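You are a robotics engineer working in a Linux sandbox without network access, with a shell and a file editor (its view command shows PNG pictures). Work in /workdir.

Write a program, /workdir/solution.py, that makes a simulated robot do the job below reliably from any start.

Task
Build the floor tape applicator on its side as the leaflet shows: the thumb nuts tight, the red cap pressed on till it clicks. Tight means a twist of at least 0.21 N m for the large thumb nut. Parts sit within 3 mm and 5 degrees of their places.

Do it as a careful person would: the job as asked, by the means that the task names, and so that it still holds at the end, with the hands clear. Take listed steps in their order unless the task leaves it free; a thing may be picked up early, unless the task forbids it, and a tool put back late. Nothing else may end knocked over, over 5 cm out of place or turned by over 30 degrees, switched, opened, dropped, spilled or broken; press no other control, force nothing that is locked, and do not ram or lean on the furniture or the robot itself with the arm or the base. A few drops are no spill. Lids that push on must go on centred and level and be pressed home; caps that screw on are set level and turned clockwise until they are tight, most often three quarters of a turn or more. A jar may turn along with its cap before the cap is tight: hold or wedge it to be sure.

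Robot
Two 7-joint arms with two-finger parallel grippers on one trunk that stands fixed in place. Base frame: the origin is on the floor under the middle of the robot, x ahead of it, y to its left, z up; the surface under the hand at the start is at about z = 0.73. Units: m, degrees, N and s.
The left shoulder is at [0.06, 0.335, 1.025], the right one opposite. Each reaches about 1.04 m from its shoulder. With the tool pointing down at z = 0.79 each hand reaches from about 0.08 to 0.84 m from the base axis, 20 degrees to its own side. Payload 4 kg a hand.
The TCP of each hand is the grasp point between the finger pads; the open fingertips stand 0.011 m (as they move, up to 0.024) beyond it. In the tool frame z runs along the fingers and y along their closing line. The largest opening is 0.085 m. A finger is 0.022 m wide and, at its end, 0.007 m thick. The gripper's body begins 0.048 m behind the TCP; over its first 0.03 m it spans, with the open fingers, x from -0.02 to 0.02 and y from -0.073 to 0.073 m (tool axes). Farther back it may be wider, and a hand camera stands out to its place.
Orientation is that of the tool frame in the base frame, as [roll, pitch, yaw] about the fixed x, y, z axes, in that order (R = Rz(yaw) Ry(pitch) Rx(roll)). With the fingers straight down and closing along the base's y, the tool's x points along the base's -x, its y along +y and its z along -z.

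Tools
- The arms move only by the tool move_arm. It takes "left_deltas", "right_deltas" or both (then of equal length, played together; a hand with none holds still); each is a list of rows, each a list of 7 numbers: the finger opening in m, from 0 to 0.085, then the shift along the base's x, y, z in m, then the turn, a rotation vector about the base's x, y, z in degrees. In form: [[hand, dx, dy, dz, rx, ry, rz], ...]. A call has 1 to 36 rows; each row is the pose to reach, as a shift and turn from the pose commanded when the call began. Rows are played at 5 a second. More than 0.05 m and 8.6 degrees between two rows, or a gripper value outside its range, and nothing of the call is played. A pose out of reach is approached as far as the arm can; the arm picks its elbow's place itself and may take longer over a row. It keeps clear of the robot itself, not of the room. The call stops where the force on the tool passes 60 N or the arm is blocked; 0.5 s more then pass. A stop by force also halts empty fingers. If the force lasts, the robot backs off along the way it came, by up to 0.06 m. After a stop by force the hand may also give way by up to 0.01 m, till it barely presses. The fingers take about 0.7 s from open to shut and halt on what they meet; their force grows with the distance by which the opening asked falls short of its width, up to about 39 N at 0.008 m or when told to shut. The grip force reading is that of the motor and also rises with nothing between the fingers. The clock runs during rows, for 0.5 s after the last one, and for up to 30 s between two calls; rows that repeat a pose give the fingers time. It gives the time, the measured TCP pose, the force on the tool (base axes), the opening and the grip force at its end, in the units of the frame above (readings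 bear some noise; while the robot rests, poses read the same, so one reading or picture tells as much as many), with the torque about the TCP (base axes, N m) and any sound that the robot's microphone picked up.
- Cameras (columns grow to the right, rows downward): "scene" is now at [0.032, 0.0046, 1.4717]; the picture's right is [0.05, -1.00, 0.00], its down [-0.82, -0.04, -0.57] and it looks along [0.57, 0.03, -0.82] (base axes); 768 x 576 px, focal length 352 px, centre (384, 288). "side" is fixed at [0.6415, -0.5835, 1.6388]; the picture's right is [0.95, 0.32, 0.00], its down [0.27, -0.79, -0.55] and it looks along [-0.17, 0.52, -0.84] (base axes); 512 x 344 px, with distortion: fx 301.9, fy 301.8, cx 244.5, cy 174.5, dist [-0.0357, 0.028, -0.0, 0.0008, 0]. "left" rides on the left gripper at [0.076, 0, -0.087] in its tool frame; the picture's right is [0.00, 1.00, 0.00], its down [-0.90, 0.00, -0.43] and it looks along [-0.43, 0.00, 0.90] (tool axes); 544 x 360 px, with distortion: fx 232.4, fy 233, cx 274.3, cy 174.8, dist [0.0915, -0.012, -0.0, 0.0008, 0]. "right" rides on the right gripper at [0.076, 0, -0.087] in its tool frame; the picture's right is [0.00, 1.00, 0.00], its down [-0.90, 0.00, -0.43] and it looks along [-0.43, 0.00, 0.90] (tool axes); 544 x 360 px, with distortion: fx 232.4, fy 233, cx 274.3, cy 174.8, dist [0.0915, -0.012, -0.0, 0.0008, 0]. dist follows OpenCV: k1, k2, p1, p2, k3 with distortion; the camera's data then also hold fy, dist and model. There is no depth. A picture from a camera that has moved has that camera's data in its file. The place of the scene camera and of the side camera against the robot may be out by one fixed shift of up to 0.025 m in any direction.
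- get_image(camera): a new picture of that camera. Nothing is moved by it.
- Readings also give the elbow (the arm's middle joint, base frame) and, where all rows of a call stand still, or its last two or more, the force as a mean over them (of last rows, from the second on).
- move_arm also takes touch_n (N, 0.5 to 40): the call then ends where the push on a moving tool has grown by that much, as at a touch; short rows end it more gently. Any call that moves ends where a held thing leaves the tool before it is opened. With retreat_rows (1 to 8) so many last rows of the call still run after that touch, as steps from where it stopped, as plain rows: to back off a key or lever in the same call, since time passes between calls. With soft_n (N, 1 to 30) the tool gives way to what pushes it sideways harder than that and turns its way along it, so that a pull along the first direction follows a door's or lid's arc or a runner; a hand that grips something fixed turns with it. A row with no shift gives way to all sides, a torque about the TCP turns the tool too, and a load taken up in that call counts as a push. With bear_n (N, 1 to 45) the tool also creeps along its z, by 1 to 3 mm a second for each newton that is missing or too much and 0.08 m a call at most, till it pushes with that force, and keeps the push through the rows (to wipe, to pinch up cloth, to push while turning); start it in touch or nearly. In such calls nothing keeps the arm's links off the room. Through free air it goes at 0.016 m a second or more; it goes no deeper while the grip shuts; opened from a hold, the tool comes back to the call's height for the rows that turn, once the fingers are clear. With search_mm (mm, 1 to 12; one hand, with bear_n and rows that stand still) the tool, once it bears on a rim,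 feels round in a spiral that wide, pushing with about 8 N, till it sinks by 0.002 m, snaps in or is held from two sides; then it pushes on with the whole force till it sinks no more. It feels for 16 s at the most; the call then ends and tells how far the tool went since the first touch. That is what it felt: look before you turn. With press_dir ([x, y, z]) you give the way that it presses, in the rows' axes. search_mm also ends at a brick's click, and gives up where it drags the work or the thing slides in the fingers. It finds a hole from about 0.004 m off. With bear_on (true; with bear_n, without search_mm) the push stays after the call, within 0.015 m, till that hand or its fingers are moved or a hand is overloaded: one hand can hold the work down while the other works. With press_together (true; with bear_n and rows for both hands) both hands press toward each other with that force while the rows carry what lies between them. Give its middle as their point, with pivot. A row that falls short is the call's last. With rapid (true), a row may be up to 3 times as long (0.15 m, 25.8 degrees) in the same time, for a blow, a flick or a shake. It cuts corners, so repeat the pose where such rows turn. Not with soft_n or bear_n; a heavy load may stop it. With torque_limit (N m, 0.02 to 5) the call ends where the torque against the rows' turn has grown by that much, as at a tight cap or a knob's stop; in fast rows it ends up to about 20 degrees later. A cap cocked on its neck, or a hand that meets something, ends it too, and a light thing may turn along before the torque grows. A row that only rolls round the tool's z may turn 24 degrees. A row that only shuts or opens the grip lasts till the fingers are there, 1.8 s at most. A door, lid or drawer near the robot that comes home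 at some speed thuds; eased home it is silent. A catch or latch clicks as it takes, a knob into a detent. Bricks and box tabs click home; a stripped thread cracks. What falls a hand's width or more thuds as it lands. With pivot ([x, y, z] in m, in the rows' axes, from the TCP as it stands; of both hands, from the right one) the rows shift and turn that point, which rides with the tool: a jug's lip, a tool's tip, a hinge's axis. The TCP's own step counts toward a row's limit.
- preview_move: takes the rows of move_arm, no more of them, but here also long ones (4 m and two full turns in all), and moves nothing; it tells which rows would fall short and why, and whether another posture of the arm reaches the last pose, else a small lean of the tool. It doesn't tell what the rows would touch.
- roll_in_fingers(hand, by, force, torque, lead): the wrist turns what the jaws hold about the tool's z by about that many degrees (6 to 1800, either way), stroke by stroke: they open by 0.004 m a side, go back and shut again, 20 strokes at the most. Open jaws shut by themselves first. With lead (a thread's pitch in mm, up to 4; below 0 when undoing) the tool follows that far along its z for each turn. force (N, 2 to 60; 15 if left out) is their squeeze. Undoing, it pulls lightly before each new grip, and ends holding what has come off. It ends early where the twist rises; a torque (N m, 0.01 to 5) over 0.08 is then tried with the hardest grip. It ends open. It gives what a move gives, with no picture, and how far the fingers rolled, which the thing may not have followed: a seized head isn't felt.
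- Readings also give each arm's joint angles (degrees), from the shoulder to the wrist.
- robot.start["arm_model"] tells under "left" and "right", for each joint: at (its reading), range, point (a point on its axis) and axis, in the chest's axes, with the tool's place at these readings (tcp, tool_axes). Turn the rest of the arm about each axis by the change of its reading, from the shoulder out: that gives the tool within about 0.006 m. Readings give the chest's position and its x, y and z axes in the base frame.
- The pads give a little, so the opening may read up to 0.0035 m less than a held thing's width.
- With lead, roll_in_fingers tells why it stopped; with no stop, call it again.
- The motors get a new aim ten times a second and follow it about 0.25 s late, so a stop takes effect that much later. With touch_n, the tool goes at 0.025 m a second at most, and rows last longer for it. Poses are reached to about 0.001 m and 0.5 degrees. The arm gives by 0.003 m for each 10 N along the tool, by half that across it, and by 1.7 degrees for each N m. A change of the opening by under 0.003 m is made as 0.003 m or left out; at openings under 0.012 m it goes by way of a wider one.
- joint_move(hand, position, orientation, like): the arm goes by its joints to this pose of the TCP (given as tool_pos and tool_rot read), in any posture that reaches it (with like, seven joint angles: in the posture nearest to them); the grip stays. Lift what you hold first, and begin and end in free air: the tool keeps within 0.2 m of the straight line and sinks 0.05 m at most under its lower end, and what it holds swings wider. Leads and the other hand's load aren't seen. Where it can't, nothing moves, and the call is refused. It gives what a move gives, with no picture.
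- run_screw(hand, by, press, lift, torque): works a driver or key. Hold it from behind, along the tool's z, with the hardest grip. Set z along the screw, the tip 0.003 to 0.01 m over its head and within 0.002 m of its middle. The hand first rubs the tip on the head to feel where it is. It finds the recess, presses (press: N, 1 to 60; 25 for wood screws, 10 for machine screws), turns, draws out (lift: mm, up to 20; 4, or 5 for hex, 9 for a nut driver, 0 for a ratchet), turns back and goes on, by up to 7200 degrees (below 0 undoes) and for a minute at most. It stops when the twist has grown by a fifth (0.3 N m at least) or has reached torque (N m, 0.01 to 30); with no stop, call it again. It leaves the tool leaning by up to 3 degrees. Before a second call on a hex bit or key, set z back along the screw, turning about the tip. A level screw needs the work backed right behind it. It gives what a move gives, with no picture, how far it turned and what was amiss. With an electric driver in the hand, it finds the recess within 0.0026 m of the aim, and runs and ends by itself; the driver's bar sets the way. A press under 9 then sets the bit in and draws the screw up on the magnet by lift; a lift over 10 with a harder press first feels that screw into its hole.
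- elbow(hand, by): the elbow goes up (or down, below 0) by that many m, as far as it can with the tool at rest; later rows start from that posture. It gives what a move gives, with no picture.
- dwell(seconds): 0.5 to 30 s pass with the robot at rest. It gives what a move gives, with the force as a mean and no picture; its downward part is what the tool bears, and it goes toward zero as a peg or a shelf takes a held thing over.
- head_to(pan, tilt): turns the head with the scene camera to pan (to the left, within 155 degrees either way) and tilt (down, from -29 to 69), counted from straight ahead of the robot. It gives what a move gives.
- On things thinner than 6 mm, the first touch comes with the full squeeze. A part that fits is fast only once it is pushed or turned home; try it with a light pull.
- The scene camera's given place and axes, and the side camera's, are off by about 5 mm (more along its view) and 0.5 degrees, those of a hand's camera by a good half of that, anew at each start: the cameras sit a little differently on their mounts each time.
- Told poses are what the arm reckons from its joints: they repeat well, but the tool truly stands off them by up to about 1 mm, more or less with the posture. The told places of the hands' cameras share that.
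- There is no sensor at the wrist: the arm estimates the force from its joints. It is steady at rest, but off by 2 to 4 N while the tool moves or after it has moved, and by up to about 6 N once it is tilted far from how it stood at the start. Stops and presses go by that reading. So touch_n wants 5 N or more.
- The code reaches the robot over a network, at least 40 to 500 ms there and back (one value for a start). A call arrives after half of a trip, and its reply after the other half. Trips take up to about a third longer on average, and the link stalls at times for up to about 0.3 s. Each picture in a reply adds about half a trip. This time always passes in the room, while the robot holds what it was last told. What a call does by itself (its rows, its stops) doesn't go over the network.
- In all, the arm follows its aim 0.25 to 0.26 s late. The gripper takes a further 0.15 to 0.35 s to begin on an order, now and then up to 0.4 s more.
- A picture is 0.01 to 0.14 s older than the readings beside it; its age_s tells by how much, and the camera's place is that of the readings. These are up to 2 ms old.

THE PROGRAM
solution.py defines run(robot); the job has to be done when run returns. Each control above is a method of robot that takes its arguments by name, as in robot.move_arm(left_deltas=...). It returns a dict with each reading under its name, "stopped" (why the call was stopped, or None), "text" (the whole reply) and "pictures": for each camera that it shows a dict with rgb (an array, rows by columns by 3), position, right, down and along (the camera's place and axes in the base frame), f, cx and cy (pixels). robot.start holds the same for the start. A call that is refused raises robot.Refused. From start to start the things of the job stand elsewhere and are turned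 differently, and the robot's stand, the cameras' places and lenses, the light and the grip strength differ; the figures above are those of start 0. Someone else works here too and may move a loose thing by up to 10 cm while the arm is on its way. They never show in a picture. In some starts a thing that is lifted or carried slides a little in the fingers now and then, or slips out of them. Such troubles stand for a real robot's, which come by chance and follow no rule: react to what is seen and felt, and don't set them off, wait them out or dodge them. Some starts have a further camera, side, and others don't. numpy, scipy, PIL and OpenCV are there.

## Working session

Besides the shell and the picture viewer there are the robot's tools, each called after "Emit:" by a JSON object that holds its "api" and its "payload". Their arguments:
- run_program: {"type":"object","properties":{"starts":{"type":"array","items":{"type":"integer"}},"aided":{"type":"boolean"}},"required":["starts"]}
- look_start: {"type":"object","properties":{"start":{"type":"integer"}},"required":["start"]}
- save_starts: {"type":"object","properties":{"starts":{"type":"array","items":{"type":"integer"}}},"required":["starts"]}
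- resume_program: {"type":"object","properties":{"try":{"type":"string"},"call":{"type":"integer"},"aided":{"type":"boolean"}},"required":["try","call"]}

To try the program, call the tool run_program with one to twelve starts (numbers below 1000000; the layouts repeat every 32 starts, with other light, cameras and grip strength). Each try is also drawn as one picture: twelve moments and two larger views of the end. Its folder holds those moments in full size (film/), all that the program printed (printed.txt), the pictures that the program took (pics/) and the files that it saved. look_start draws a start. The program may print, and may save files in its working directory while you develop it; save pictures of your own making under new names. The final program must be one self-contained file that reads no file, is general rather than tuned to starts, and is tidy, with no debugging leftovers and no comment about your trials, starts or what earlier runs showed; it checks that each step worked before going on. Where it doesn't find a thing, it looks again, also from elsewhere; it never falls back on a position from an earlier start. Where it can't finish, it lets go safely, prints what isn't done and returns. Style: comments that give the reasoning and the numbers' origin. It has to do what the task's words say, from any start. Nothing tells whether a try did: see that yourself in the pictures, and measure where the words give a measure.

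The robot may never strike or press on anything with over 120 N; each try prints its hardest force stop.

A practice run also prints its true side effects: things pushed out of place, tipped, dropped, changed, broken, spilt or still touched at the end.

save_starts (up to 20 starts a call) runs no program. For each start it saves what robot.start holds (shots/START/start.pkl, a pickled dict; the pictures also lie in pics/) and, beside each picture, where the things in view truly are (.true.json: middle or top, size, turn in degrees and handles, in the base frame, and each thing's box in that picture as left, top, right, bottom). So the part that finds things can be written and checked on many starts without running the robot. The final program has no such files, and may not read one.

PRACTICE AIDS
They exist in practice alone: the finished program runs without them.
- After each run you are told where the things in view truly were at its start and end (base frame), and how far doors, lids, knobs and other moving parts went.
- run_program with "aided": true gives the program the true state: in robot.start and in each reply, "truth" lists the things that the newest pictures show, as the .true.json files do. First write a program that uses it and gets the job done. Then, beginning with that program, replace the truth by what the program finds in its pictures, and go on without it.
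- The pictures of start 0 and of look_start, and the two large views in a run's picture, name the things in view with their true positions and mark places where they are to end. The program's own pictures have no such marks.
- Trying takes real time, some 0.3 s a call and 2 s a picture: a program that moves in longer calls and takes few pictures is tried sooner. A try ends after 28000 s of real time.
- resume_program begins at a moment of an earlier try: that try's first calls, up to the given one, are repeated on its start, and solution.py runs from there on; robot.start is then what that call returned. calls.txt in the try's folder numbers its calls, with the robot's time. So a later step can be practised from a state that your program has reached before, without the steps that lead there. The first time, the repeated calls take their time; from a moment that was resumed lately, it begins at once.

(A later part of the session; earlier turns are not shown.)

```bash
cd /workdir && ls && wc -l src/*.py && cat src/g_job.py
```

```text
ba0.py
build.sh
core1.py
dev.py
drop.py
ed.py
exp1.py
exp2.py
exp3.py
exp4.py
exp5.py
exp6.py
exp7.py
final.py
k0.py
lc.sh
lg.sh
lib.py
lib0.py
lib_old.py
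ll.sh
meas.py
mkres.py
mont.py
nutlog.py
pics
res.py
res2.py
rl.py
runs
shots
solution.py
src
src_025
src_027
src_031
src_032
src_pre
start0
stop.py
t1.py
t10.py
t11.py
t12.py
t13.py
t14.py
t15.py
t16.py
t17.py
t17o.py
t18.py
t19.py
t2.py
t20.py
t21.py
t22.py
t23.py
t24.py
t25.py
t26.py
t27.py
t28.py
t29.py
t3.py
t30.py
t31.py
t32.py
t33.py
t34.py
t35.py
t36.py
t37.py
t38.py
t39.py
t4.py
t40.py
t41.py
t42.py
t43.py
t44.py
t45.py
t46.py
t47.py
t48.py
t49.py
t5.py
t50.py
t6.py
tmp_e.py
tr.py
v
vis0.py
x.py
    74 src/a_head.py
   182 src/b_shapes.py
   210 src/c_arm.py
   322 src/d_view.py
   292 src/e_bench.py
   322 src/f_plan.py
   657 src/g_job.py
  2059 total


# ----------------------------------------------------------------------------------------------------------------------
# The job
# ----------------------------------------------------------------------------------------------------------------------

# The leaflet's steps 2 to 8, in order: the part, its stud, and its underside above the mat in mm, which is the sum of
# what lies under it. In step 1 the base frame is laid down, studs up, as it already lies.
Step = namedtuple("Step", "shape stud seat")
STEPS = [Step(DISC, "S", 12), Step(GUIDE, "G", 12), Step(WHEEL, "A", 12),
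         Step(TAPE, "S", 16), Step(SPACER, "A", 28),
         Step(HUB, "S", 36), Step(WHEEL, "A", 70),
         Step(HANDLE, "H", 12), Step(PRESSURE, "P", 12),
         Step(FRAME, "A", 86),
         Step(WASHER, "A", 94), Step(WASHER, "P", 94), Step(WASHER, "H", 94),
         Step(CAP, "S", 94), Step(NUT, "A", 96), Step(NUT, "P", 96), Step(NUT, "H", 96)]
FREE_TRAVEL = {NUT: 0.008, CAP: 0.002}  # how far above their seats these meet the thread or the catch
LEAD = 0.00125  # an M8 thread's pitch
TIGHT = 0.28  # N m: the 0.21 asked for, and the 0.07 by which the highest third of the readings may be too high


def seat_of(step):
    """The part at its place, in the base frame's axes. The handle's second hole goes on the pin L."""
    yaw = heading(np.subtract(STUDS["L"], STUDS["H"])) if step.shape is HANDLE else 0
    return Body(step.shape, np.array([*STUDS[step.stud][:2], step.seat]) * MM, spin(yaw))


class Job:
    def __init__(self, robot):
        self.robot = robot
        self.arms = [Arm(robot, "left"), Arm(robot, "right")]
        self.bench = self.planner = None
        self.held, self.width = None, 0.0  # the part in the working hand, in tool axes, and its width between the pads
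        self.grip = self.gripped = self.taken_from = None
        self.sweeps = 0  # searches of half the table that the step may still make
        self.lost_at = None  # where a part left the hand that has not been seen since

    # Getting about ----------------------------------------------------------------------------------------------------

    def safe_height(self, R):
        """The TCP's height at which the hand and what it holds pass over everything on the mat."""
        points = hand_corners(0, R, 0)
        if self.held is not None:
            points = np.vstack([points, self.held.surface() @ R.T])
        tops = [body.surface()[:, 2].max() + 0.02 for body in self.bench.loose]  # a fallen part may lie on the studs
        return max([self.bench.mat_z + OVER_ALL, *tops]) - points[:, 2].min()

    def rise(self, height=None):
        """Goes straight up, and leans toward the shoulder only after the first 40 mm, if the arm is too short."""
        arm, height = self.arm, height or self.safe_height(self.arm.R)
        if height - arm.p[2] > 0.002:
            top = at_height(arm.p, height)
            if arm.strain(top, arm.R) > 1 and arm.joints(top, arm.R)[1] > 0.7:
                arm.go(at_height(arm.p, min(height, arm.p[2] + 0.04)))
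                top = arm.within_reach(top, arm.R)[0]
            arm.go(top, step=0.03)

    def travel(self, arm, p, R, opening=None):
        """Goes over the top of everything to above the pose, with the other arm out of the way."""
        if arm is not self.arm:
            self.park()
            self.arm = arm
        height = max(self.safe_height(arm.R), self.safe_height(R))
        self.rise(height)
        p = at_height(p, max(p[2], height))
        arm.go(*(arm.within_reach(p, R) if arm.strain(p, R) > 1 else (p, R)), opening)

    def park(self):
        if not self.arm.parked:
            self.travel(self.arm, *self.arm.rest_pose(), FULL_OPEN)
            self.arm.parked = True

    def look_from(self, arm, offset, yaw, pitch=0, centre=None):
        """A picture from a place relative to the rig's middle on the mat. y and yaw count toward the arm's own side."""
        centre = at_height(self.bench.base.middle if centre is None else centre, self.bench.mat_z)
        R = tool_axes(yaw * arm.side, pitch)
        self.travel(arm, *arm.within_reach(centre + np.array(offset) * [1, arm.side, 1], R), FULL_OPEN)
        return arm.look()

    # Looking round ----------------------------------------------------------------------------------------------------

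    def find_rig(self):
        """A first, rough place for the base frame, from the head camera. The table's top is about 0.73 m high."""
        cells = cells_round(np.array([0.55, 0, 0.73 + MAT_THICKNESS]), (0.35, 0.6))
        for pan, tilt in ((0, 55), (25, 50), (-25, 50), (0, 40), (0, 68)):
            self.robot.head_to(pan=pan, tilt=tilt)
            base = find_base([View(self.robot.get_image(camera="scene")["pictures"]["scene"], Camera())], cells)
            if base:
                self.bench = Bench(base)
                self.planner = Planner(self.bench)
                return
        raise Trouble("the base frame is nowhere to be seen")

    def calibrate(self, arm):
        """Turning the hand shows the camera's sideways error, pitching it the error along the fingers."""
        bench = self.bench
        for height in (0.18, 0.21, 0.16):
            views = [self.look_from(arm, (0, -0.03, height + 0.04), 90)]
            bench.base = find_base(views, cells_round(at_height(bench.base.middle, bench.mat_z), 0.25)) or bench.base
            views += [self.look_from(arm, (0, 0, height), yaw, pitch)
                      for yaw, pitch in ((90, 22), (90, -20), (180, 0), (270, 0))]
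            base, score = calibrate(arm.camera, views, bench.base)
            if score > 0.7:
                bench.base = base
                bench.learn_mat_colour(views)
                return views
        raise Trouble(f"the {arm.name} camera can't be calibrated")

    def sweep(self, arm, further=0.0):
        """Overlapping pictures of the arm's half of the table, from three sides."""
        return [self.look_from(arm, (x * (1 + 5 * further), y + further, 0.21), yaw) for x, y, yaw in
                ((0.09, 0.18, 270), (0.09, 0.34, 270), (0.04, 0.34, 180), (-0.02, 0.34, 90), (-0.02, 0.18, 90))]

    def survey(self):
        views, heights = [], []
        for arm in self.arms:
            views += self.calibrate(arm)
            heights.append(self.bench.base.p[2])
            self.bench.mat_z = np.mean(heights)
            views += self.sweep(arm)
        self.bench.map_table(views)
        self.take_stock(views, self.bench.whole_table())
        self.bench.add_bare_places()

    def take_stock(self, views, cells, fallen=False):
        """Looks for each part that is neither on the rig nor known to lie somewhere. Returns whether all are known."""
        bench, complete = self.bench, True
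        for shape in RESTS:
            known = [body.shape for body in bench.loose + bench.mounted].count(shape)
            missing = [step.shape for step in STEPS].count(shape) - known
            complete &= all(bench.add_found(shape, views, cells, fallen) for _ in range(missing))
        return complete

    def handiest_arm(self, p):
        """The arm that best reaches a place with its fingers straight down."""
        return min(self.arms, key=lambda arm: arm.strain(p, tool_axes(arm.middle_yaw(p))) + 0.3 * arm.parked
                   + min(self.planner.ease(arm, p, tool_axes(arm.middle_yaw(p))), 9))

    def look_round(self, near):
        """Looks for what has fallen or been moved near a place: from three sides, and if need be from three more."""
        bench, views = self.bench, []
        for centre, yaws in ((near, (-110, 0, 110)), ((near + bench.base.middle) / 2, (125, 55, -55))):
            arm = self.handiest_arm(at_height(centre, bench.mat_z + 0.21))
            for yaw in arm.side * arm.middle_yaw(centre) + np.array(yaws):
                # The camera looks back under the hand, and has the place in its middle from 50 mm further out.
                views.append(self.look_from(arm, 0.21 * UP - 0.05 * spin(yaw)[:, 0], yaw, centre=centre))
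            if length((centre - bench.base.middle)[:2]) < 0.16:
                bench.track(views)
            bench.refresh(views, near, 0.15)
            if self.take_stock(views, cells_round(at_height(near, bench.mat_z), 0.24), fallen=True):
                return

    def parts_like(self, shape):
        """The loose parts of this kind. If none is known, both arms look all over the table, and then further out."""
        bench = self.bench
        while not any(body.shape is shape for body in bench.loose):
            if not self.sweeps:
                raise Lost(f"no {shape.name} is to be found")
            self.sweeps -= 1
            arm = self.arm if self.sweeps % 2 else next(arm for arm in self.arms if arm is not self.arm)
            views = [self.look_from(arm, (0, 0, 0.22), yaw) for yaw in (90, 180, 270)]
            bench.track(views)
            views += self.sweep(arm, 0.08 * (self.sweeps // 2 % 2))
            bench.refresh(views, bench.base.middle, 1.0)
            self.take_stock(views, bench.whole_table(), fallen=True)
        return [body for body in bench.loose if body.shape is shape]

    # Taking a part ----------------------------------------------------------------------------------------------------

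    def choose(self, step, refused):
        """A plan straight to the stud or, where that is much worse, to a spare place. Returns it and which it is."""
        bench, planner, parts = self.bench, self.planner, self.parts_like(step.shape)
        goal = bench.base.carry(seat_of(step)).moved(FREE_TRAVEL.get(step.shape, 0) * UP)
        # One that lies on the rig or against it goes first, before it is in the way.
        rig = cKDTree(points_near(bench.rig(), bench.base.middle)[:, :2])
        parts = [part for part in parts if rig.query(part.surface()[:, :2])[0].min() < 0.025] or parts
        plan = planner.plan(self.arms, parts, [(0, goal)], refused)
        for part in parts if not plan or plan.cost > 4 else ():
            places = planner.spare_places(self.arms, step.shape, part)
            spare = planner.plan(self.arms, [part], places, refused, plan.cost - 2 if plan else np.inf,
                                 RIGHTING_GRIPS.get(step.shape, ()))
            if spare:
                return spare, False
        if not plan:
            self.nudge(parts[0], refused)
            raise Trouble(f"there was no room to grip the {step.shape.name}")
        return plan, True

    def nudge(self, part, refused):
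        """Slides a part toward more room with the shut fingers, if a look from nearby bears out that it is there."""
        bench = self.bench
        self.look_round(part.middle)
        same = [body for body in bench.loose if body.shape is part.shape and length(body.middle - part.middle) < 0.006]
        for part in same[:1]:
            push = self.planner.pushing(self.arms, part, refused)
            if not push:
                bench.loose.remove(part)
                bench.doubted.append(part)  # it may be something else
                return
            _, arm, start, end, R, drags = push
            self.travel(arm, start, R, 0.0)
            self.forget(part)
            refused.append((start, R))
            arm.go(start + 0.03 * UP, R, step=0.02)
            touched = arm.go(start, step=0.004, touch_n=8)
            if drags or part.shape is WASHER:  # the fingers would skim over a washer unless they slid on the floor
                arm.bear([(arm.p, R)] * 8 + arm.way(arm.p + end - start, R, 0.004), 7)
            elif not touched:
                arm.go(end, step=0.004, touch_n=12)
                arm.go(arm.p + 0.003 * unit(start - end))

    def forget(self, part):
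        """For a part that is about to be touched: if anything goes wrong, it has to be looked for anew."""
        self.bench.loose.remove(part)
        self.lost_at = part.middle

    def fetch(self, step, refused):
        """Takes the step's part so that it can go on its stud, first standing it up or handing it over if need be."""
        aim = view = None
        for _ in range(12):
            plan, direct = self.choose(step, refused)
            p, R = hand_for(plan.body, plan.held)
            if view and plan.arm is self.arm and length(plan.part.middle - aim) < 0.02:
                self.take(plan, view, refused)
                if direct:
                    return plan.goal
                self.set_down(plan.goal)
                view = None
            else:
                self.travel(plan.arm, p, R, min(plan.grip.width * MM + 0.03, FULL_OPEN))
                aim, view, known = plan.part.middle, plan.arm.look(), len(self.bench.loose)
                self.bench.refresh([view], aim, 0.14)
                if len(self.bench.loose) < known:
                    self.look_round(aim)
                    view = None
                    alike = [body for body in self.bench.loose if body.shape is step.shape]
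                    if not any(length(body.middle - aim) < 0.1 for body in alike):
                        self.bench.doubted.append(plan.part)
        raise Trouble(f"the {step.shape.name} doesn't stay where it was seen")

    def take(self, plan, view, refused):
        arm, bench, name = plan.arm, self.bench, plan.part.shape.name
        width, (p, R) = plan.grip.width * MM, hand_for(plan.body, plan.held)
        opening, up = min(width + 2 * plan.grip.play * MM, FULL_OPEN), along_pads(R)
        if length(turn_vector(R @ arm.R.T)) > 8 or length((p - arm.p)[:2]) > 0.025:
            self.travel(arm, p, R)
        # A last look from just above, as it may have been moved meanwhile.
        over = plan.body.surface()[:, 2].max() + 0.012 - hand_corners(p, R, width)[:, 2].min()
        self.forget(plan.part)
        if length((p - bench.base.middle)[:2]) < 0.2:
            arm.go(p + up * (arm.p[2] - p[2]), R, opening)  # among the studs it has to come straight down
        arm.go(p + over * up, R, opening, step=0.03)
        refused.append((p, R))  # until the grip has worked
        close = arm.look()
        for views in ([close], [view, close]):
< truncated lines 360-481 >
...ctor(R @ arm.R.T)) > 10:
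                self.travel(arm, p, R)
                close = False
            elif close and length(p + (tip + 0.006) * UP - arm.p) < 0.004:
                arm.go(p + (tip + 0.003) * UP, R, step=0.002)
                return goal, tip
            else:
                arm.go(p + (tip + 0.006) * UP, R, step=0.005)
                close = True
            goal = self.aim(step, goal)
        raise Trouble(f"the {step.shape.name} doesn't keep still over its stud")

    def put_on(self, step, goal):
        arm = self.arm
        for _ in range(5):
            goal, tip = self.bring_over(step, goal)
            # The stud's tapered end leads a part in from 1.5 mm beside it. A stop within 3 mm of the end is a miss.
            depth = min(0.007, tip - 0.002)
            short = self.lower(goal, tip - depth, 0.001, 7)
            on = short is None or depth - short > 0.003 or step.shape is TAPE
            if not on and depth - short < -0.0012:
                # It hangs lower in the fingers than the picture told, and the aim rests on that height.
                self.held = in_hand(self.part_in_hand().moved((depth - short) * UP), arm.p, arm.R)
            elif not on:
                off = arm.bear([(arm.p, arm.R)] * 3, 7, search_mm=3) - hand_for(goal, self.held)[0]
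                on = tip - off[2] > 0.0035 and length(off[:2]) < 0.006  # further off, it has slid down beside the stud
                goal = goal.moved(at_height(self.part_in_hand().p - goal.p, 0) * on)
            if on and self.slide_down(goal, tip):
                self.let_go()
                return
            arm.go(arm.p + (goal.p[2] + tip + 0.006 - self.part_in_hand().p[2]) * UP, step=0.005)
        raise Trouble(f"the {step.shape.name} doesn't go on its stud")

    def slide_down(self, goal, tip):
        """Takes the part down its stud, freeing it as long as that gains ground. Returns whether to let go of it."""
        home = self.lower_home(goal)
        if goal.shape is WASHER:
            # One that misses the stud turns between the pads under less force than can be felt. On the stud its hole
            # lets it tilt by 31 degrees at most, and if it binds there it slides down once it is let go.
            before, sunk = self.held, goal.p[2] + tip - self.part_in_hand().p[2]
            self.measure_held(self.arm.look())
            tilt, self.held = angle_between(self.held.axis, before.axis), before
            return sunk > 0.005 and tilt < 36
        height = np.inf
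        while not home and self.arm.p[2] < height - 0.004:
            height = self.arm.p[2]
            self.jiggle(goal)
            goal = goal.moved(at_height(self.part_in_hand().p - goal.p, 0))
            home = self.lower_home(goal)
        return home

    def jiggle(self, goal):
        """Circles by 1 mm under a light push. The handle also turns to and fro, for its second hole to find the pin."""
        arm, rows = self.arm, []
        for angle in range(0, 721, 40):
            about = spin(3.5 * np.sin(np.radians(angle / 2)) * (goal.shape is HANDLE))
            circle = (spin(angle)[:, 0] - EYE[0] * (angle % 720 == 0)) * MM
            rows.append((goal.p + about @ (arm.p - goal.p) + circle, about @ arm.R))
        arm.bear(rows, 8)

    def on_stud(self, step, views):
        """Looks for the step's part along its stud. Returns the best match in the base frame's axes, and its score."""
        bench = self.bench
        seat, rig = bench.base.carry(seat_of(step)), bench.rig()
        masks = [view.unexplained([body for body in rig if body.shape in STUD_SHAPES.values()]) for view in views]
        shifts = np.arange(0, STUDS[step.stud][2] - step.seat, 2)[:, None] * MM * UP
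        hung = seat.moved(shifts[likeness(views, masks, seat, shifts).argmax()])
        play = 5 if step.shape is TAPE else 1 if step.shape in (WASHER, FRAME) else 0.5  # of its bore on the stud
        fits = []
        for guess, slack, doubt in ((seat, 0.5, 0), (seat, 3, 0.05), (hung, 4, 0.1)):
            body, edges = fit(views, guess, (play, play, slack, 0, 0, 2 * (step.shape is HANDLE)), others=rig)
            fits.append((in_hand(body, bench.base.p, bench.base.R), edges + likeness(views, masks, body)[0] - doubt))
        return max(fits, key=lambda result: result[1])

    def look_at_seat(self, step, leeway, expected=True):
        """The step's part on its stud (None if it isn't there), and whether it is down to so far over its seat.

        One picture that clearly shows it where it is expected will do. All else is judged from more sides together.
        """
        arm, bench, seat, views = self.arm, self.bench, seat_of(step), []
        beside = 0.0035 if step.shape is TAPE else 0.0025  # the hub's tapered end will centre the roll
        for yaw in (None, 120, 240):
            centre = bench.base.point(seat.p)
            views.append(arm.look() if yaw is None else self.look_from(arm, (0, 0, 0.19), yaw, centre=centre))
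            bench.track(views, [bench.base.carry(seat)])
            body, score = self.on_stud(step, views)
            score += 0.25 * (step.shape is SPACER)  # steel on a white wheel has little contrast
            sure = score > FOUND if len(views) == 3 else expected and score > FOUND + 0.2
            if sure and length((body.p - seat.p)[:2]) < beside and body.p[2] - seat.p[2] < leeway:
                return body, True
        return body if score > FOUND else None, False

    def check_seat(self, step, expected):
        """Counts the part as mounted if it is down on its seat; a nut or the cap need only be on the stud's end."""
        body, seated = self.look_at_seat(step, 0.003 + 1.4 * FREE_TRAVEL.get(step.shape, 0), expected)
        if body is None:
            raise Trouble(f"the {step.shape.name} isn't on its stud")
        self.lost_at = None
        if not seated:
            self.bench.loose.append(self.bench.base.carry(body))
            raise Trouble(f"the {step.shape.name} isn't down on its seat")
        self.bench.mounted.append(body if step.shape in FREE_TRAVEL else seat_of(step))

    # Making fast ------------------------------------------------------------------------------------------------------

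    def over_stud(self, step, height):
        return self.bench.base.point(np.array([*STUDS[step.stud][:2], height]) * MM)

    def twist_taken(self, zero):
        """Turns the nut on in small steps and never back, as the hand springs back after a stop by torque.

        Returns the twist that the nut took, or 0 if it still runs free. Single readings scatter by up to 0.1 N m, and
        each step adds 0.045 N m. A weak grip rides over the ribs of a tight nut, one in 9 steps: the twist then rises
        and falls, and the nut keeps the highest.
        """
        arm, twists = self.arm, []
        for _ in range(27):
            pose = arm.p, spin(-3) @ arm.R
            arm.send([pose] * 3, pressing=True)
            arm.assume(*pose)  # the next step counts from what it was told, not from where the twist has let it get
            twists.append(arm.read("wrist_torque")[2] - zero)
            if len(twists) >= 4 and np.mean(twists[-4:]) > TIGHT + 0.05:  # so few readings need a wider margin
                return np.mean(twists[-4:])
            if len(twists) >= 9 and np.mean(twists) < 0.09:  # a free nut shows up to 0.07
                return 0.0
        return np.mean(sorted(twists)[-9:])

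    def tighten(self, step):
        """Turns the nut clockwise in strokes of 260 degrees, the most that the last joint allows, till it is tight."""
        bench, arm, width = self.bench, self.handiest_arm(self.over_stud(step, 160)), 0.029
        # The fingertips stay 3 mm over the nut's seat, so that the pads hold it over all of its way down.
        height = step.seat + 3 + fingertip(width) / MM
        start = arm.middle_yaw(self.over_stud(step, height)) + 130
        self.travel(arm, self.over_stud(step, height), tool_axes(start), width + 0.012)
        idle, taken = [], [0.0]  # the twist as read with open fingers, which is its bias, and as taken by the nut
        for _ in range(16):  # the thread is 6 turns long
            idle.append(arm.read("wrist_torque")[2])
            # A grip beside the nut's axis drags the rig, so the rig is measured before each stroke.
            bench.track([arm.look()])
            p = self.over_stud(step, height)
            if length((p - arm.p)[:2]) > 0.005:
                self.travel(arm, p, tool_axes(start))
                continue
            if arm.go(p, step=0.004, touch_n=10):
                raise Trouble("a finger met something beside the nut")
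            idle.append(arm.read("wrist_torque")[2])
            if not width - 0.005 < arm.grip(0.0) < width + 0.003:
                raise Trouble(f"the nut on {step.stud} isn't between the fingers")
            done = False
            while arm.yaw > start - 245 and not done:
                yaws = np.arange(arm.yaw, start - 261, -10)
                if arm.send([(p - (start - yaw) / 360 * LEAD * UP, tool_axes(yaw)) for yaw in yaws], torque_limit=0.24):
                    if arm.yaw < start - 200:
                        break  # too near the joint's stop to go on in steps
                    taken.append(self.twist_taken(np.mean(idle)))
                    done = max(taken) > TIGHT or np.count_nonzero(taken) == 3  # by then the grip has given its all
            arm.grip(width + 0.012)
            if done:
                if max(taken) < TIGHT:
                    print(f"The nut on {step.stud} may not be tight: the fingers slip on it at {max(taken):.2f} N m.")
                return
            idle.append(arm.read("wrist_torque")[2])
            arm.send([(p, tool_axes(yaw)) for yaw in np.linspace(arm.yaw, start, 16)])
        raise Trouble(f"the nut on {step.stud} doesn't get tight")

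    def press_cap(self, step):
        """Presses on the cap with shut fingers, ever harder till it clicks. A push fit takes up to 45 N."""
        arm = self.handiest_arm(self.over_stud(step, 160))
        top = step.seat + CAP_HEIGHT + fingertip(0) / MM
        self.travel(arm, self.over_stud(step, top + 20), tool_axes(arm.middle_yaw(self.over_stud(step, top)) + 60), 0.0)
        clicks = arm.clicks
        for force in (28, 45, 45):
            self.bench.track([arm.look()])
            arm.go(self.over_stud(step, top + 12))
            arm.go(self.over_stud(step, top - 1), step=0.002, touch_n=6)
            arm.bear([(arm.p, arm.R)] * 10, force)
            if arm.clicks > clicks:
                return
            arm.go(self.over_stud(step, top + 20))
        if not any(arm.clicks for arm in self.arms):
            print("No click was heard from the cap, though it took the full push.")

    def make_fast(self, step):
        (self.tighten if step.shape is NUT else self.press_cap)(step)
        self.rise()
        self.arm.grip(0.05)
        self.bench.mounted.pop()
        body, home = self.look_at_seat(step, 0.0025)
        self.bench.mounted.append(body or seat_of(step))
        if not home:
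            raise Trouble(f"the {step.shape.name} on {step.stud} isn't home")

    # The whole --------------------------------------------------------------------------------------------------------

    def recover(self):
        """Gets the hand empty and up in free air. What it holds is put on bare mat, or else where it came from."""
        arm = self.arm
        if self.holding():
            self.rise()
            goals = self.planner.spare_places(self.arms, self.held.shape) or [(0, self.taken_from)]
            cost, goal = self.planner.placing(arm, self.held, self.width, goals)
            if np.isfinite(cost):
                self.set_down(goal)
            else:
                self.lay_down(min((goal.middle for _, goal in goals), key=lambda p: length(p - arm.shoulder)))
        elif self.held is not None:
            self.lost_at, self.held = self.part_in_hand().middle, None
        if arm.opening == 0:
            arm.grip(min(float(arm.read("finger_gap")) + 0.01, FULL_OPEN))
        self.rise()

    def lay_down(self, spot):
        """Lowers the held part as it hangs, and leaves it to be found again."""
        arm = self.arm
        self.travel(arm, arm.p + at_height(spot - self.part_in_hand().middle, 0), arm.R)
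        lowest = self.part_in_hand().surface()[:, 2].min()
        arm.go(arm.p - (lowest - self.bench.floor(spot) + 0.005) * UP, step=0.004, touch_n=7)
        self.let_go()

    def do(self, number, step):
        """Does one step, going on from whatever state a mishap leaves."""
        bench, refused, checked = self.bench, [], False
        bench.doubted, self.sweeps = [], 6
        for _ in range(14):
            try:
                self.recover()
                if self.lost_at is not None:
                    if not checked and length((self.lost_at - bench.base.carry(seat_of(step)).middle)[:2]) < 0.03:
                        checked = True
                        self.check_seat(step, expected=False)  # it may have fallen onto its stud
                    else:
                        near, self.lost_at = self.lost_at, None
                        self.look_round(near)
                if len(bench.mounted) <= number:
                    checked = False
                    self.put_on(step, self.fetch(step, refused))
                    self.rise()
                    checked = True
                    self.check_seat(step, expected=True)
                if step.shape in FREE_TRAVEL:
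                    self.make_fast(step)
                return
            except Trouble as trouble:
                print(f"{step.shape.name} on {step.stud}: {trouble}")
        raise Lost(f"the {step.shape.name} couldn't be put on {step.stud}")

    def prepare(self):
        """Finds the rig and the parts. The rig may be moved while the cameras are calibrated on it."""
        for arm in self.arms:
            arm.unfold()
        for _ in range(3):
            try:
                self.park()
                self.find_rig()
                self.survey()
                return
            except Trouble as trouble:
                print(f"Looking round: {trouble}")
        raise Lost("the table couldn't be surveyed")

    def run(self):
        done = 0
        try:
            self.prepare()
            for step in STEPS:
                self.do(done, step)
                done += 1
        except Exception as trouble:  # whatever it is, the hands must not be left in the work
            print(f"Stopped: {trouble}. Not done: " + ", ".join(f"{s.shape.name} on {s.stud}" for s in STEPS[done:]))
        else:
            print("The applicator is built.")
        for action in (self.recover, self.park) if self.bench else ():
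            try:
                action()
            except Trouble as trouble:
                print(f"While withdrawing: {trouble}")


def run(robot):
    Job(robot).run()
```

```bash
cd /workdir && sed -n 225,375p src/g_job.py
```

```text
                self.take(plan, view, refused)
                if direct:
                    return plan.goal
                self.set_down(plan.goal)
                view = None
            else:
                self.travel(plan.arm, p, R, min(plan.grip.width * MM + 0.03, FULL_OPEN))
                aim, view, known = plan.part.middle, plan.arm.look(), len(self.bench.loose)
                self.bench.refresh([view], aim, 0.14)
                if len(self.bench.loose) < known:
                    self.look_round(aim)
                    view = None
                    alike = [body for body in self.bench.loose if body.shape is step.shape]
                    if not any(length(body.middle - aim) < 0.1 for body in alike):
                        self.bench.doubted.append(plan.part)
        raise Trouble(f"the {step.shape.name} doesn't stay where it was seen")

    def take(self, plan, view, refused):
        arm, bench, name = plan.arm, self.bench, plan.part.shape.name
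        width, (p, R) = plan.grip.width * MM, hand_for(plan.body, plan.held)
        opening, up = min(width + 2 * plan.grip.play * MM, FULL_OPEN), along_pads(R)
        if length(turn_vector(R @ arm.R.T)) > 8 or length((p - arm.p)[:2]) > 0.025:
            self.travel(arm, p, R)
        # A last look from just above, as it may have been moved meanwhile.
        over = plan.body.surface()[:, 2].max() + 0.012 - hand_corners(p, R, width)[:, 2].min()
        self.forget(plan.part)
        if length((p - bench.base.middle)[:2]) < 0.2:
            arm.go(p + up * (arm.p[2] - p[2]), R, opening)  # among the studs it has to come straight down
        arm.go(p + over * up, R, opening, step=0.03)
        refused.append((p, R))  # until the grip has worked
        close = arm.look()
        for views in ([close], [view, close]):
            body, score = bench.measure(plan.body, views, bench.bodies())
            moved = length(body.middle - plan.body.middle) > 0.007 or body.axis @ plan.body.axis < 0.9
            if moved or score < FOUND - 0.2:  # the hand's shadow dulls the colours, so less is asked of this picture
                raise Trouble(f"the {name} isn't where it was")
        flat = self.planner.lies_flat(plan.part)
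        if flat:
            body = body.moved(0, turn(swing(body.axis, plan.body.axis)))
        p, R = hand_for(body, self.planner.hold(body, plan.grip, plan.pitch, flat)[0])
        arm.go(p + (over - 0.008) * up, R)
        if arm.go(p + flat * 0.001 * UP, step=0.004, touch_n=8) and not flat:
            if arm.p[2] - p[2] > 0.002:
                raise Trouble(f"a finger met something beside the {name}")
            arm.go(p + 0.001 * up)
        if flat:
            arm.send([(arm.p, arm.R)] * 8, bear_n=10, press_dir=[0, 0, -1])
            arm.opening = 0.0
            shut_at = arm.bear([(arm.p, arm.R)] * 7, 10)
            body = body.moved((shut_at[2] - p[2]) * UP)  # the touch tells its height better than the pictures
        else:
            arm.grip(0.0)
            shut_at = arm.p
        gap = float(arm.read("finger_gap"))
        if not width - 0.005 < gap < width + 0.003:  # the pads give by up to 3.5 mm
            arm.grip(max(opening, min(gap + 0.006, FULL_OPEN)))
            raise Trouble(f"the fingers shut to {gap / MM:.0f} mm on the {name}")
        refused.pop()
        self.held = self.gripped = in_hand(body, shut_at, arm.R)
        self.grip, self.width, self.taken_from, self.lost_at = plan.grip, width, body, None
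        arm.go(arm.p + 0.012 * UP, step=0.004)

    def holding(self):
        return self.held is not None and abs(self.arm.read("finger_gap") - self.width) < 0.006

    def part_in_hand(self):
        return from_hand(self.held, self.arm.p, self.arm.R)

    def measure_held(self, view):
        """Fits the part in the fingers. The pads fix it across their faces; along them it may have slid or turned."""
        arm, body, grip = self.arm, self.part_in_hand(), self.grip
        if not self.holding():
            raise Trouble(f"the {body.shape.name} has slipped out")
        # The tape roll and the side frame are held beside their weight, and droop.
        droop, twist = (4 if body.shape in (TAPE, FRAME) else 0.7), 1.5 * (body.shape in (HANDLE, FRAME))
        pivot = body.point(np.array(grip.point) * MM)
        mask = view.unexplained(self.bench.bodies(), body)

        def judged(guess, slack, doubt):
            guess, edges = fit([view], guess, slack, axes=arm.R, about=pivot)
            on_pads = ((guess.point(grip_line(grip)) - arm.p) @ arm.R[:, 2]).min() < fingertip(self.width) + MM
            return guess, (edges + likeness([view], [mask], guess)[0]) * on_pads - doubt

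        # One picture tells distance poorly. So the part is taken to sit as it was gripped or last seen, unless it fits
        # clearly better when slid the way that its weight pulls, or far better when moved in any other way.
        fits = [judged(guess, (1.5, 0.5, 0.3, droop, 1, twist), doubt)
                for guess, doubt in ((body, 0), (from_hand(self.gripped, arm.p, arm.R), 0.1))]
        for sideways, doubt in ((0, 0.15), (12, 0.4)):
            shifts = grid(range(-sideways, sideways + 1, 2), [0], range(-6, 17, 2)).reshape(-1, 3) * MM @ arm.R.T
            guesses = []
            for angle in range(-48, 49, 8):
                turned = body.moved(0, turn(angle * arm.R[:, 1]), pivot)
                scores = likeness([view], [mask], turned, shifts) - 3 * length(shifts)
                guesses.append((scores.max() - abs(angle) / 800, angle, turned.moved(shifts[scores.argmax()])))
            for _, angle, guess in [(0, 0, body)] + sorted(guesses, key=lambda guess: -guess[0])[:3]:
                fits.append(judged(guess, (0.3 + sideways / 3, 0.5, 4, droop, 8, twist), doubt + abs(angle) / 250))
        best, score = max(fits, key=lambda result: result[1])
        self.held = in_hand(best if score > 0.6 else fits[0][0], arm.p, arm.R)
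        return score

    def lower(self, goal, height, step, force):
        """Takes the held part down to so far above the goal. Returns how far above that a touch stopped it, or None."""
        p, R = hand_for(goal, self.held)
        if self.arm.go(p + height * UP, R, step=step, touch_n=force):
            return self.arm.p[2] - p[2] - height
        return None

    def lower_home(self, goal):
        """Down to the goal, or as near as the hand gets, by feel over the last 4 mm. Returns whether it got there."""
        drop = self.planner.release_height(goal, self.held, self.width)
        if self.part_in_hand().p[2] - goal.p[2] < drop + 0.006 or self.lower(goal, drop + 0.004, 0.005, 10) is None:
            self.lower(goal, drop or -0.0015, 0.001, 6)
        return self.part_in_hand().p[2] - goal.p[2] < drop + 0.0045

    def let_go(self):
        self.lost_at, self.held = self.part_in_hand().middle, None
        self.arm.grip(min(self.width + 0.008, FULL_OPEN))

    def set_down(self, goal):
        p, R = hand_for(goal, self.held)
        self.travel(self.arm, p, R)
        self.arm.go(p + 0.03 * UP, R, step=0.03)
        self.measure_held(self.arm.look())
        self.lower_home(goal)
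        self.let_go()
        self.bench.loose.append(goal)
        self.lost_at = None
        self.rise()

    # Putting it on ----------------------------------------------------------------------------------------------------

    def aim(self, step, goal):
        """Looks at the part and the rig in one picture, so that the camera's errors cancel. Returns the goal anew."""
        bench, arm = self.bench, self.arm
        view, before, base = arm.look(), self.held, bench.base
        self.measure_held(view)
        bench.track([view], [self.part_in_hand()])
        goal = bench.base.carry(Body(goal.shape, base.local(goal.p), base.R.T @ goal.R))
        if angle_between(before.axis, self.held.axis) > 6 or length(before.p - self.held.p) > 0.008:
            cost, goal = self.planner.placing(arm, self.held, self.width, [(0, goal)])
            if np.isinf(cost):
                raise Trouble(f"the {step.shape.name} has slid too far in the fingers")
        return goal

    def bring_over(self, step, goal):
        """Brings the part to 3 mm over the stud's end, correcting its aim till a look no longer changes that much.

        Returns the goal as last seen and the height of the stud's end above it.
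        """
        arm, close = self.arm, False
        for _ in range(8):
```

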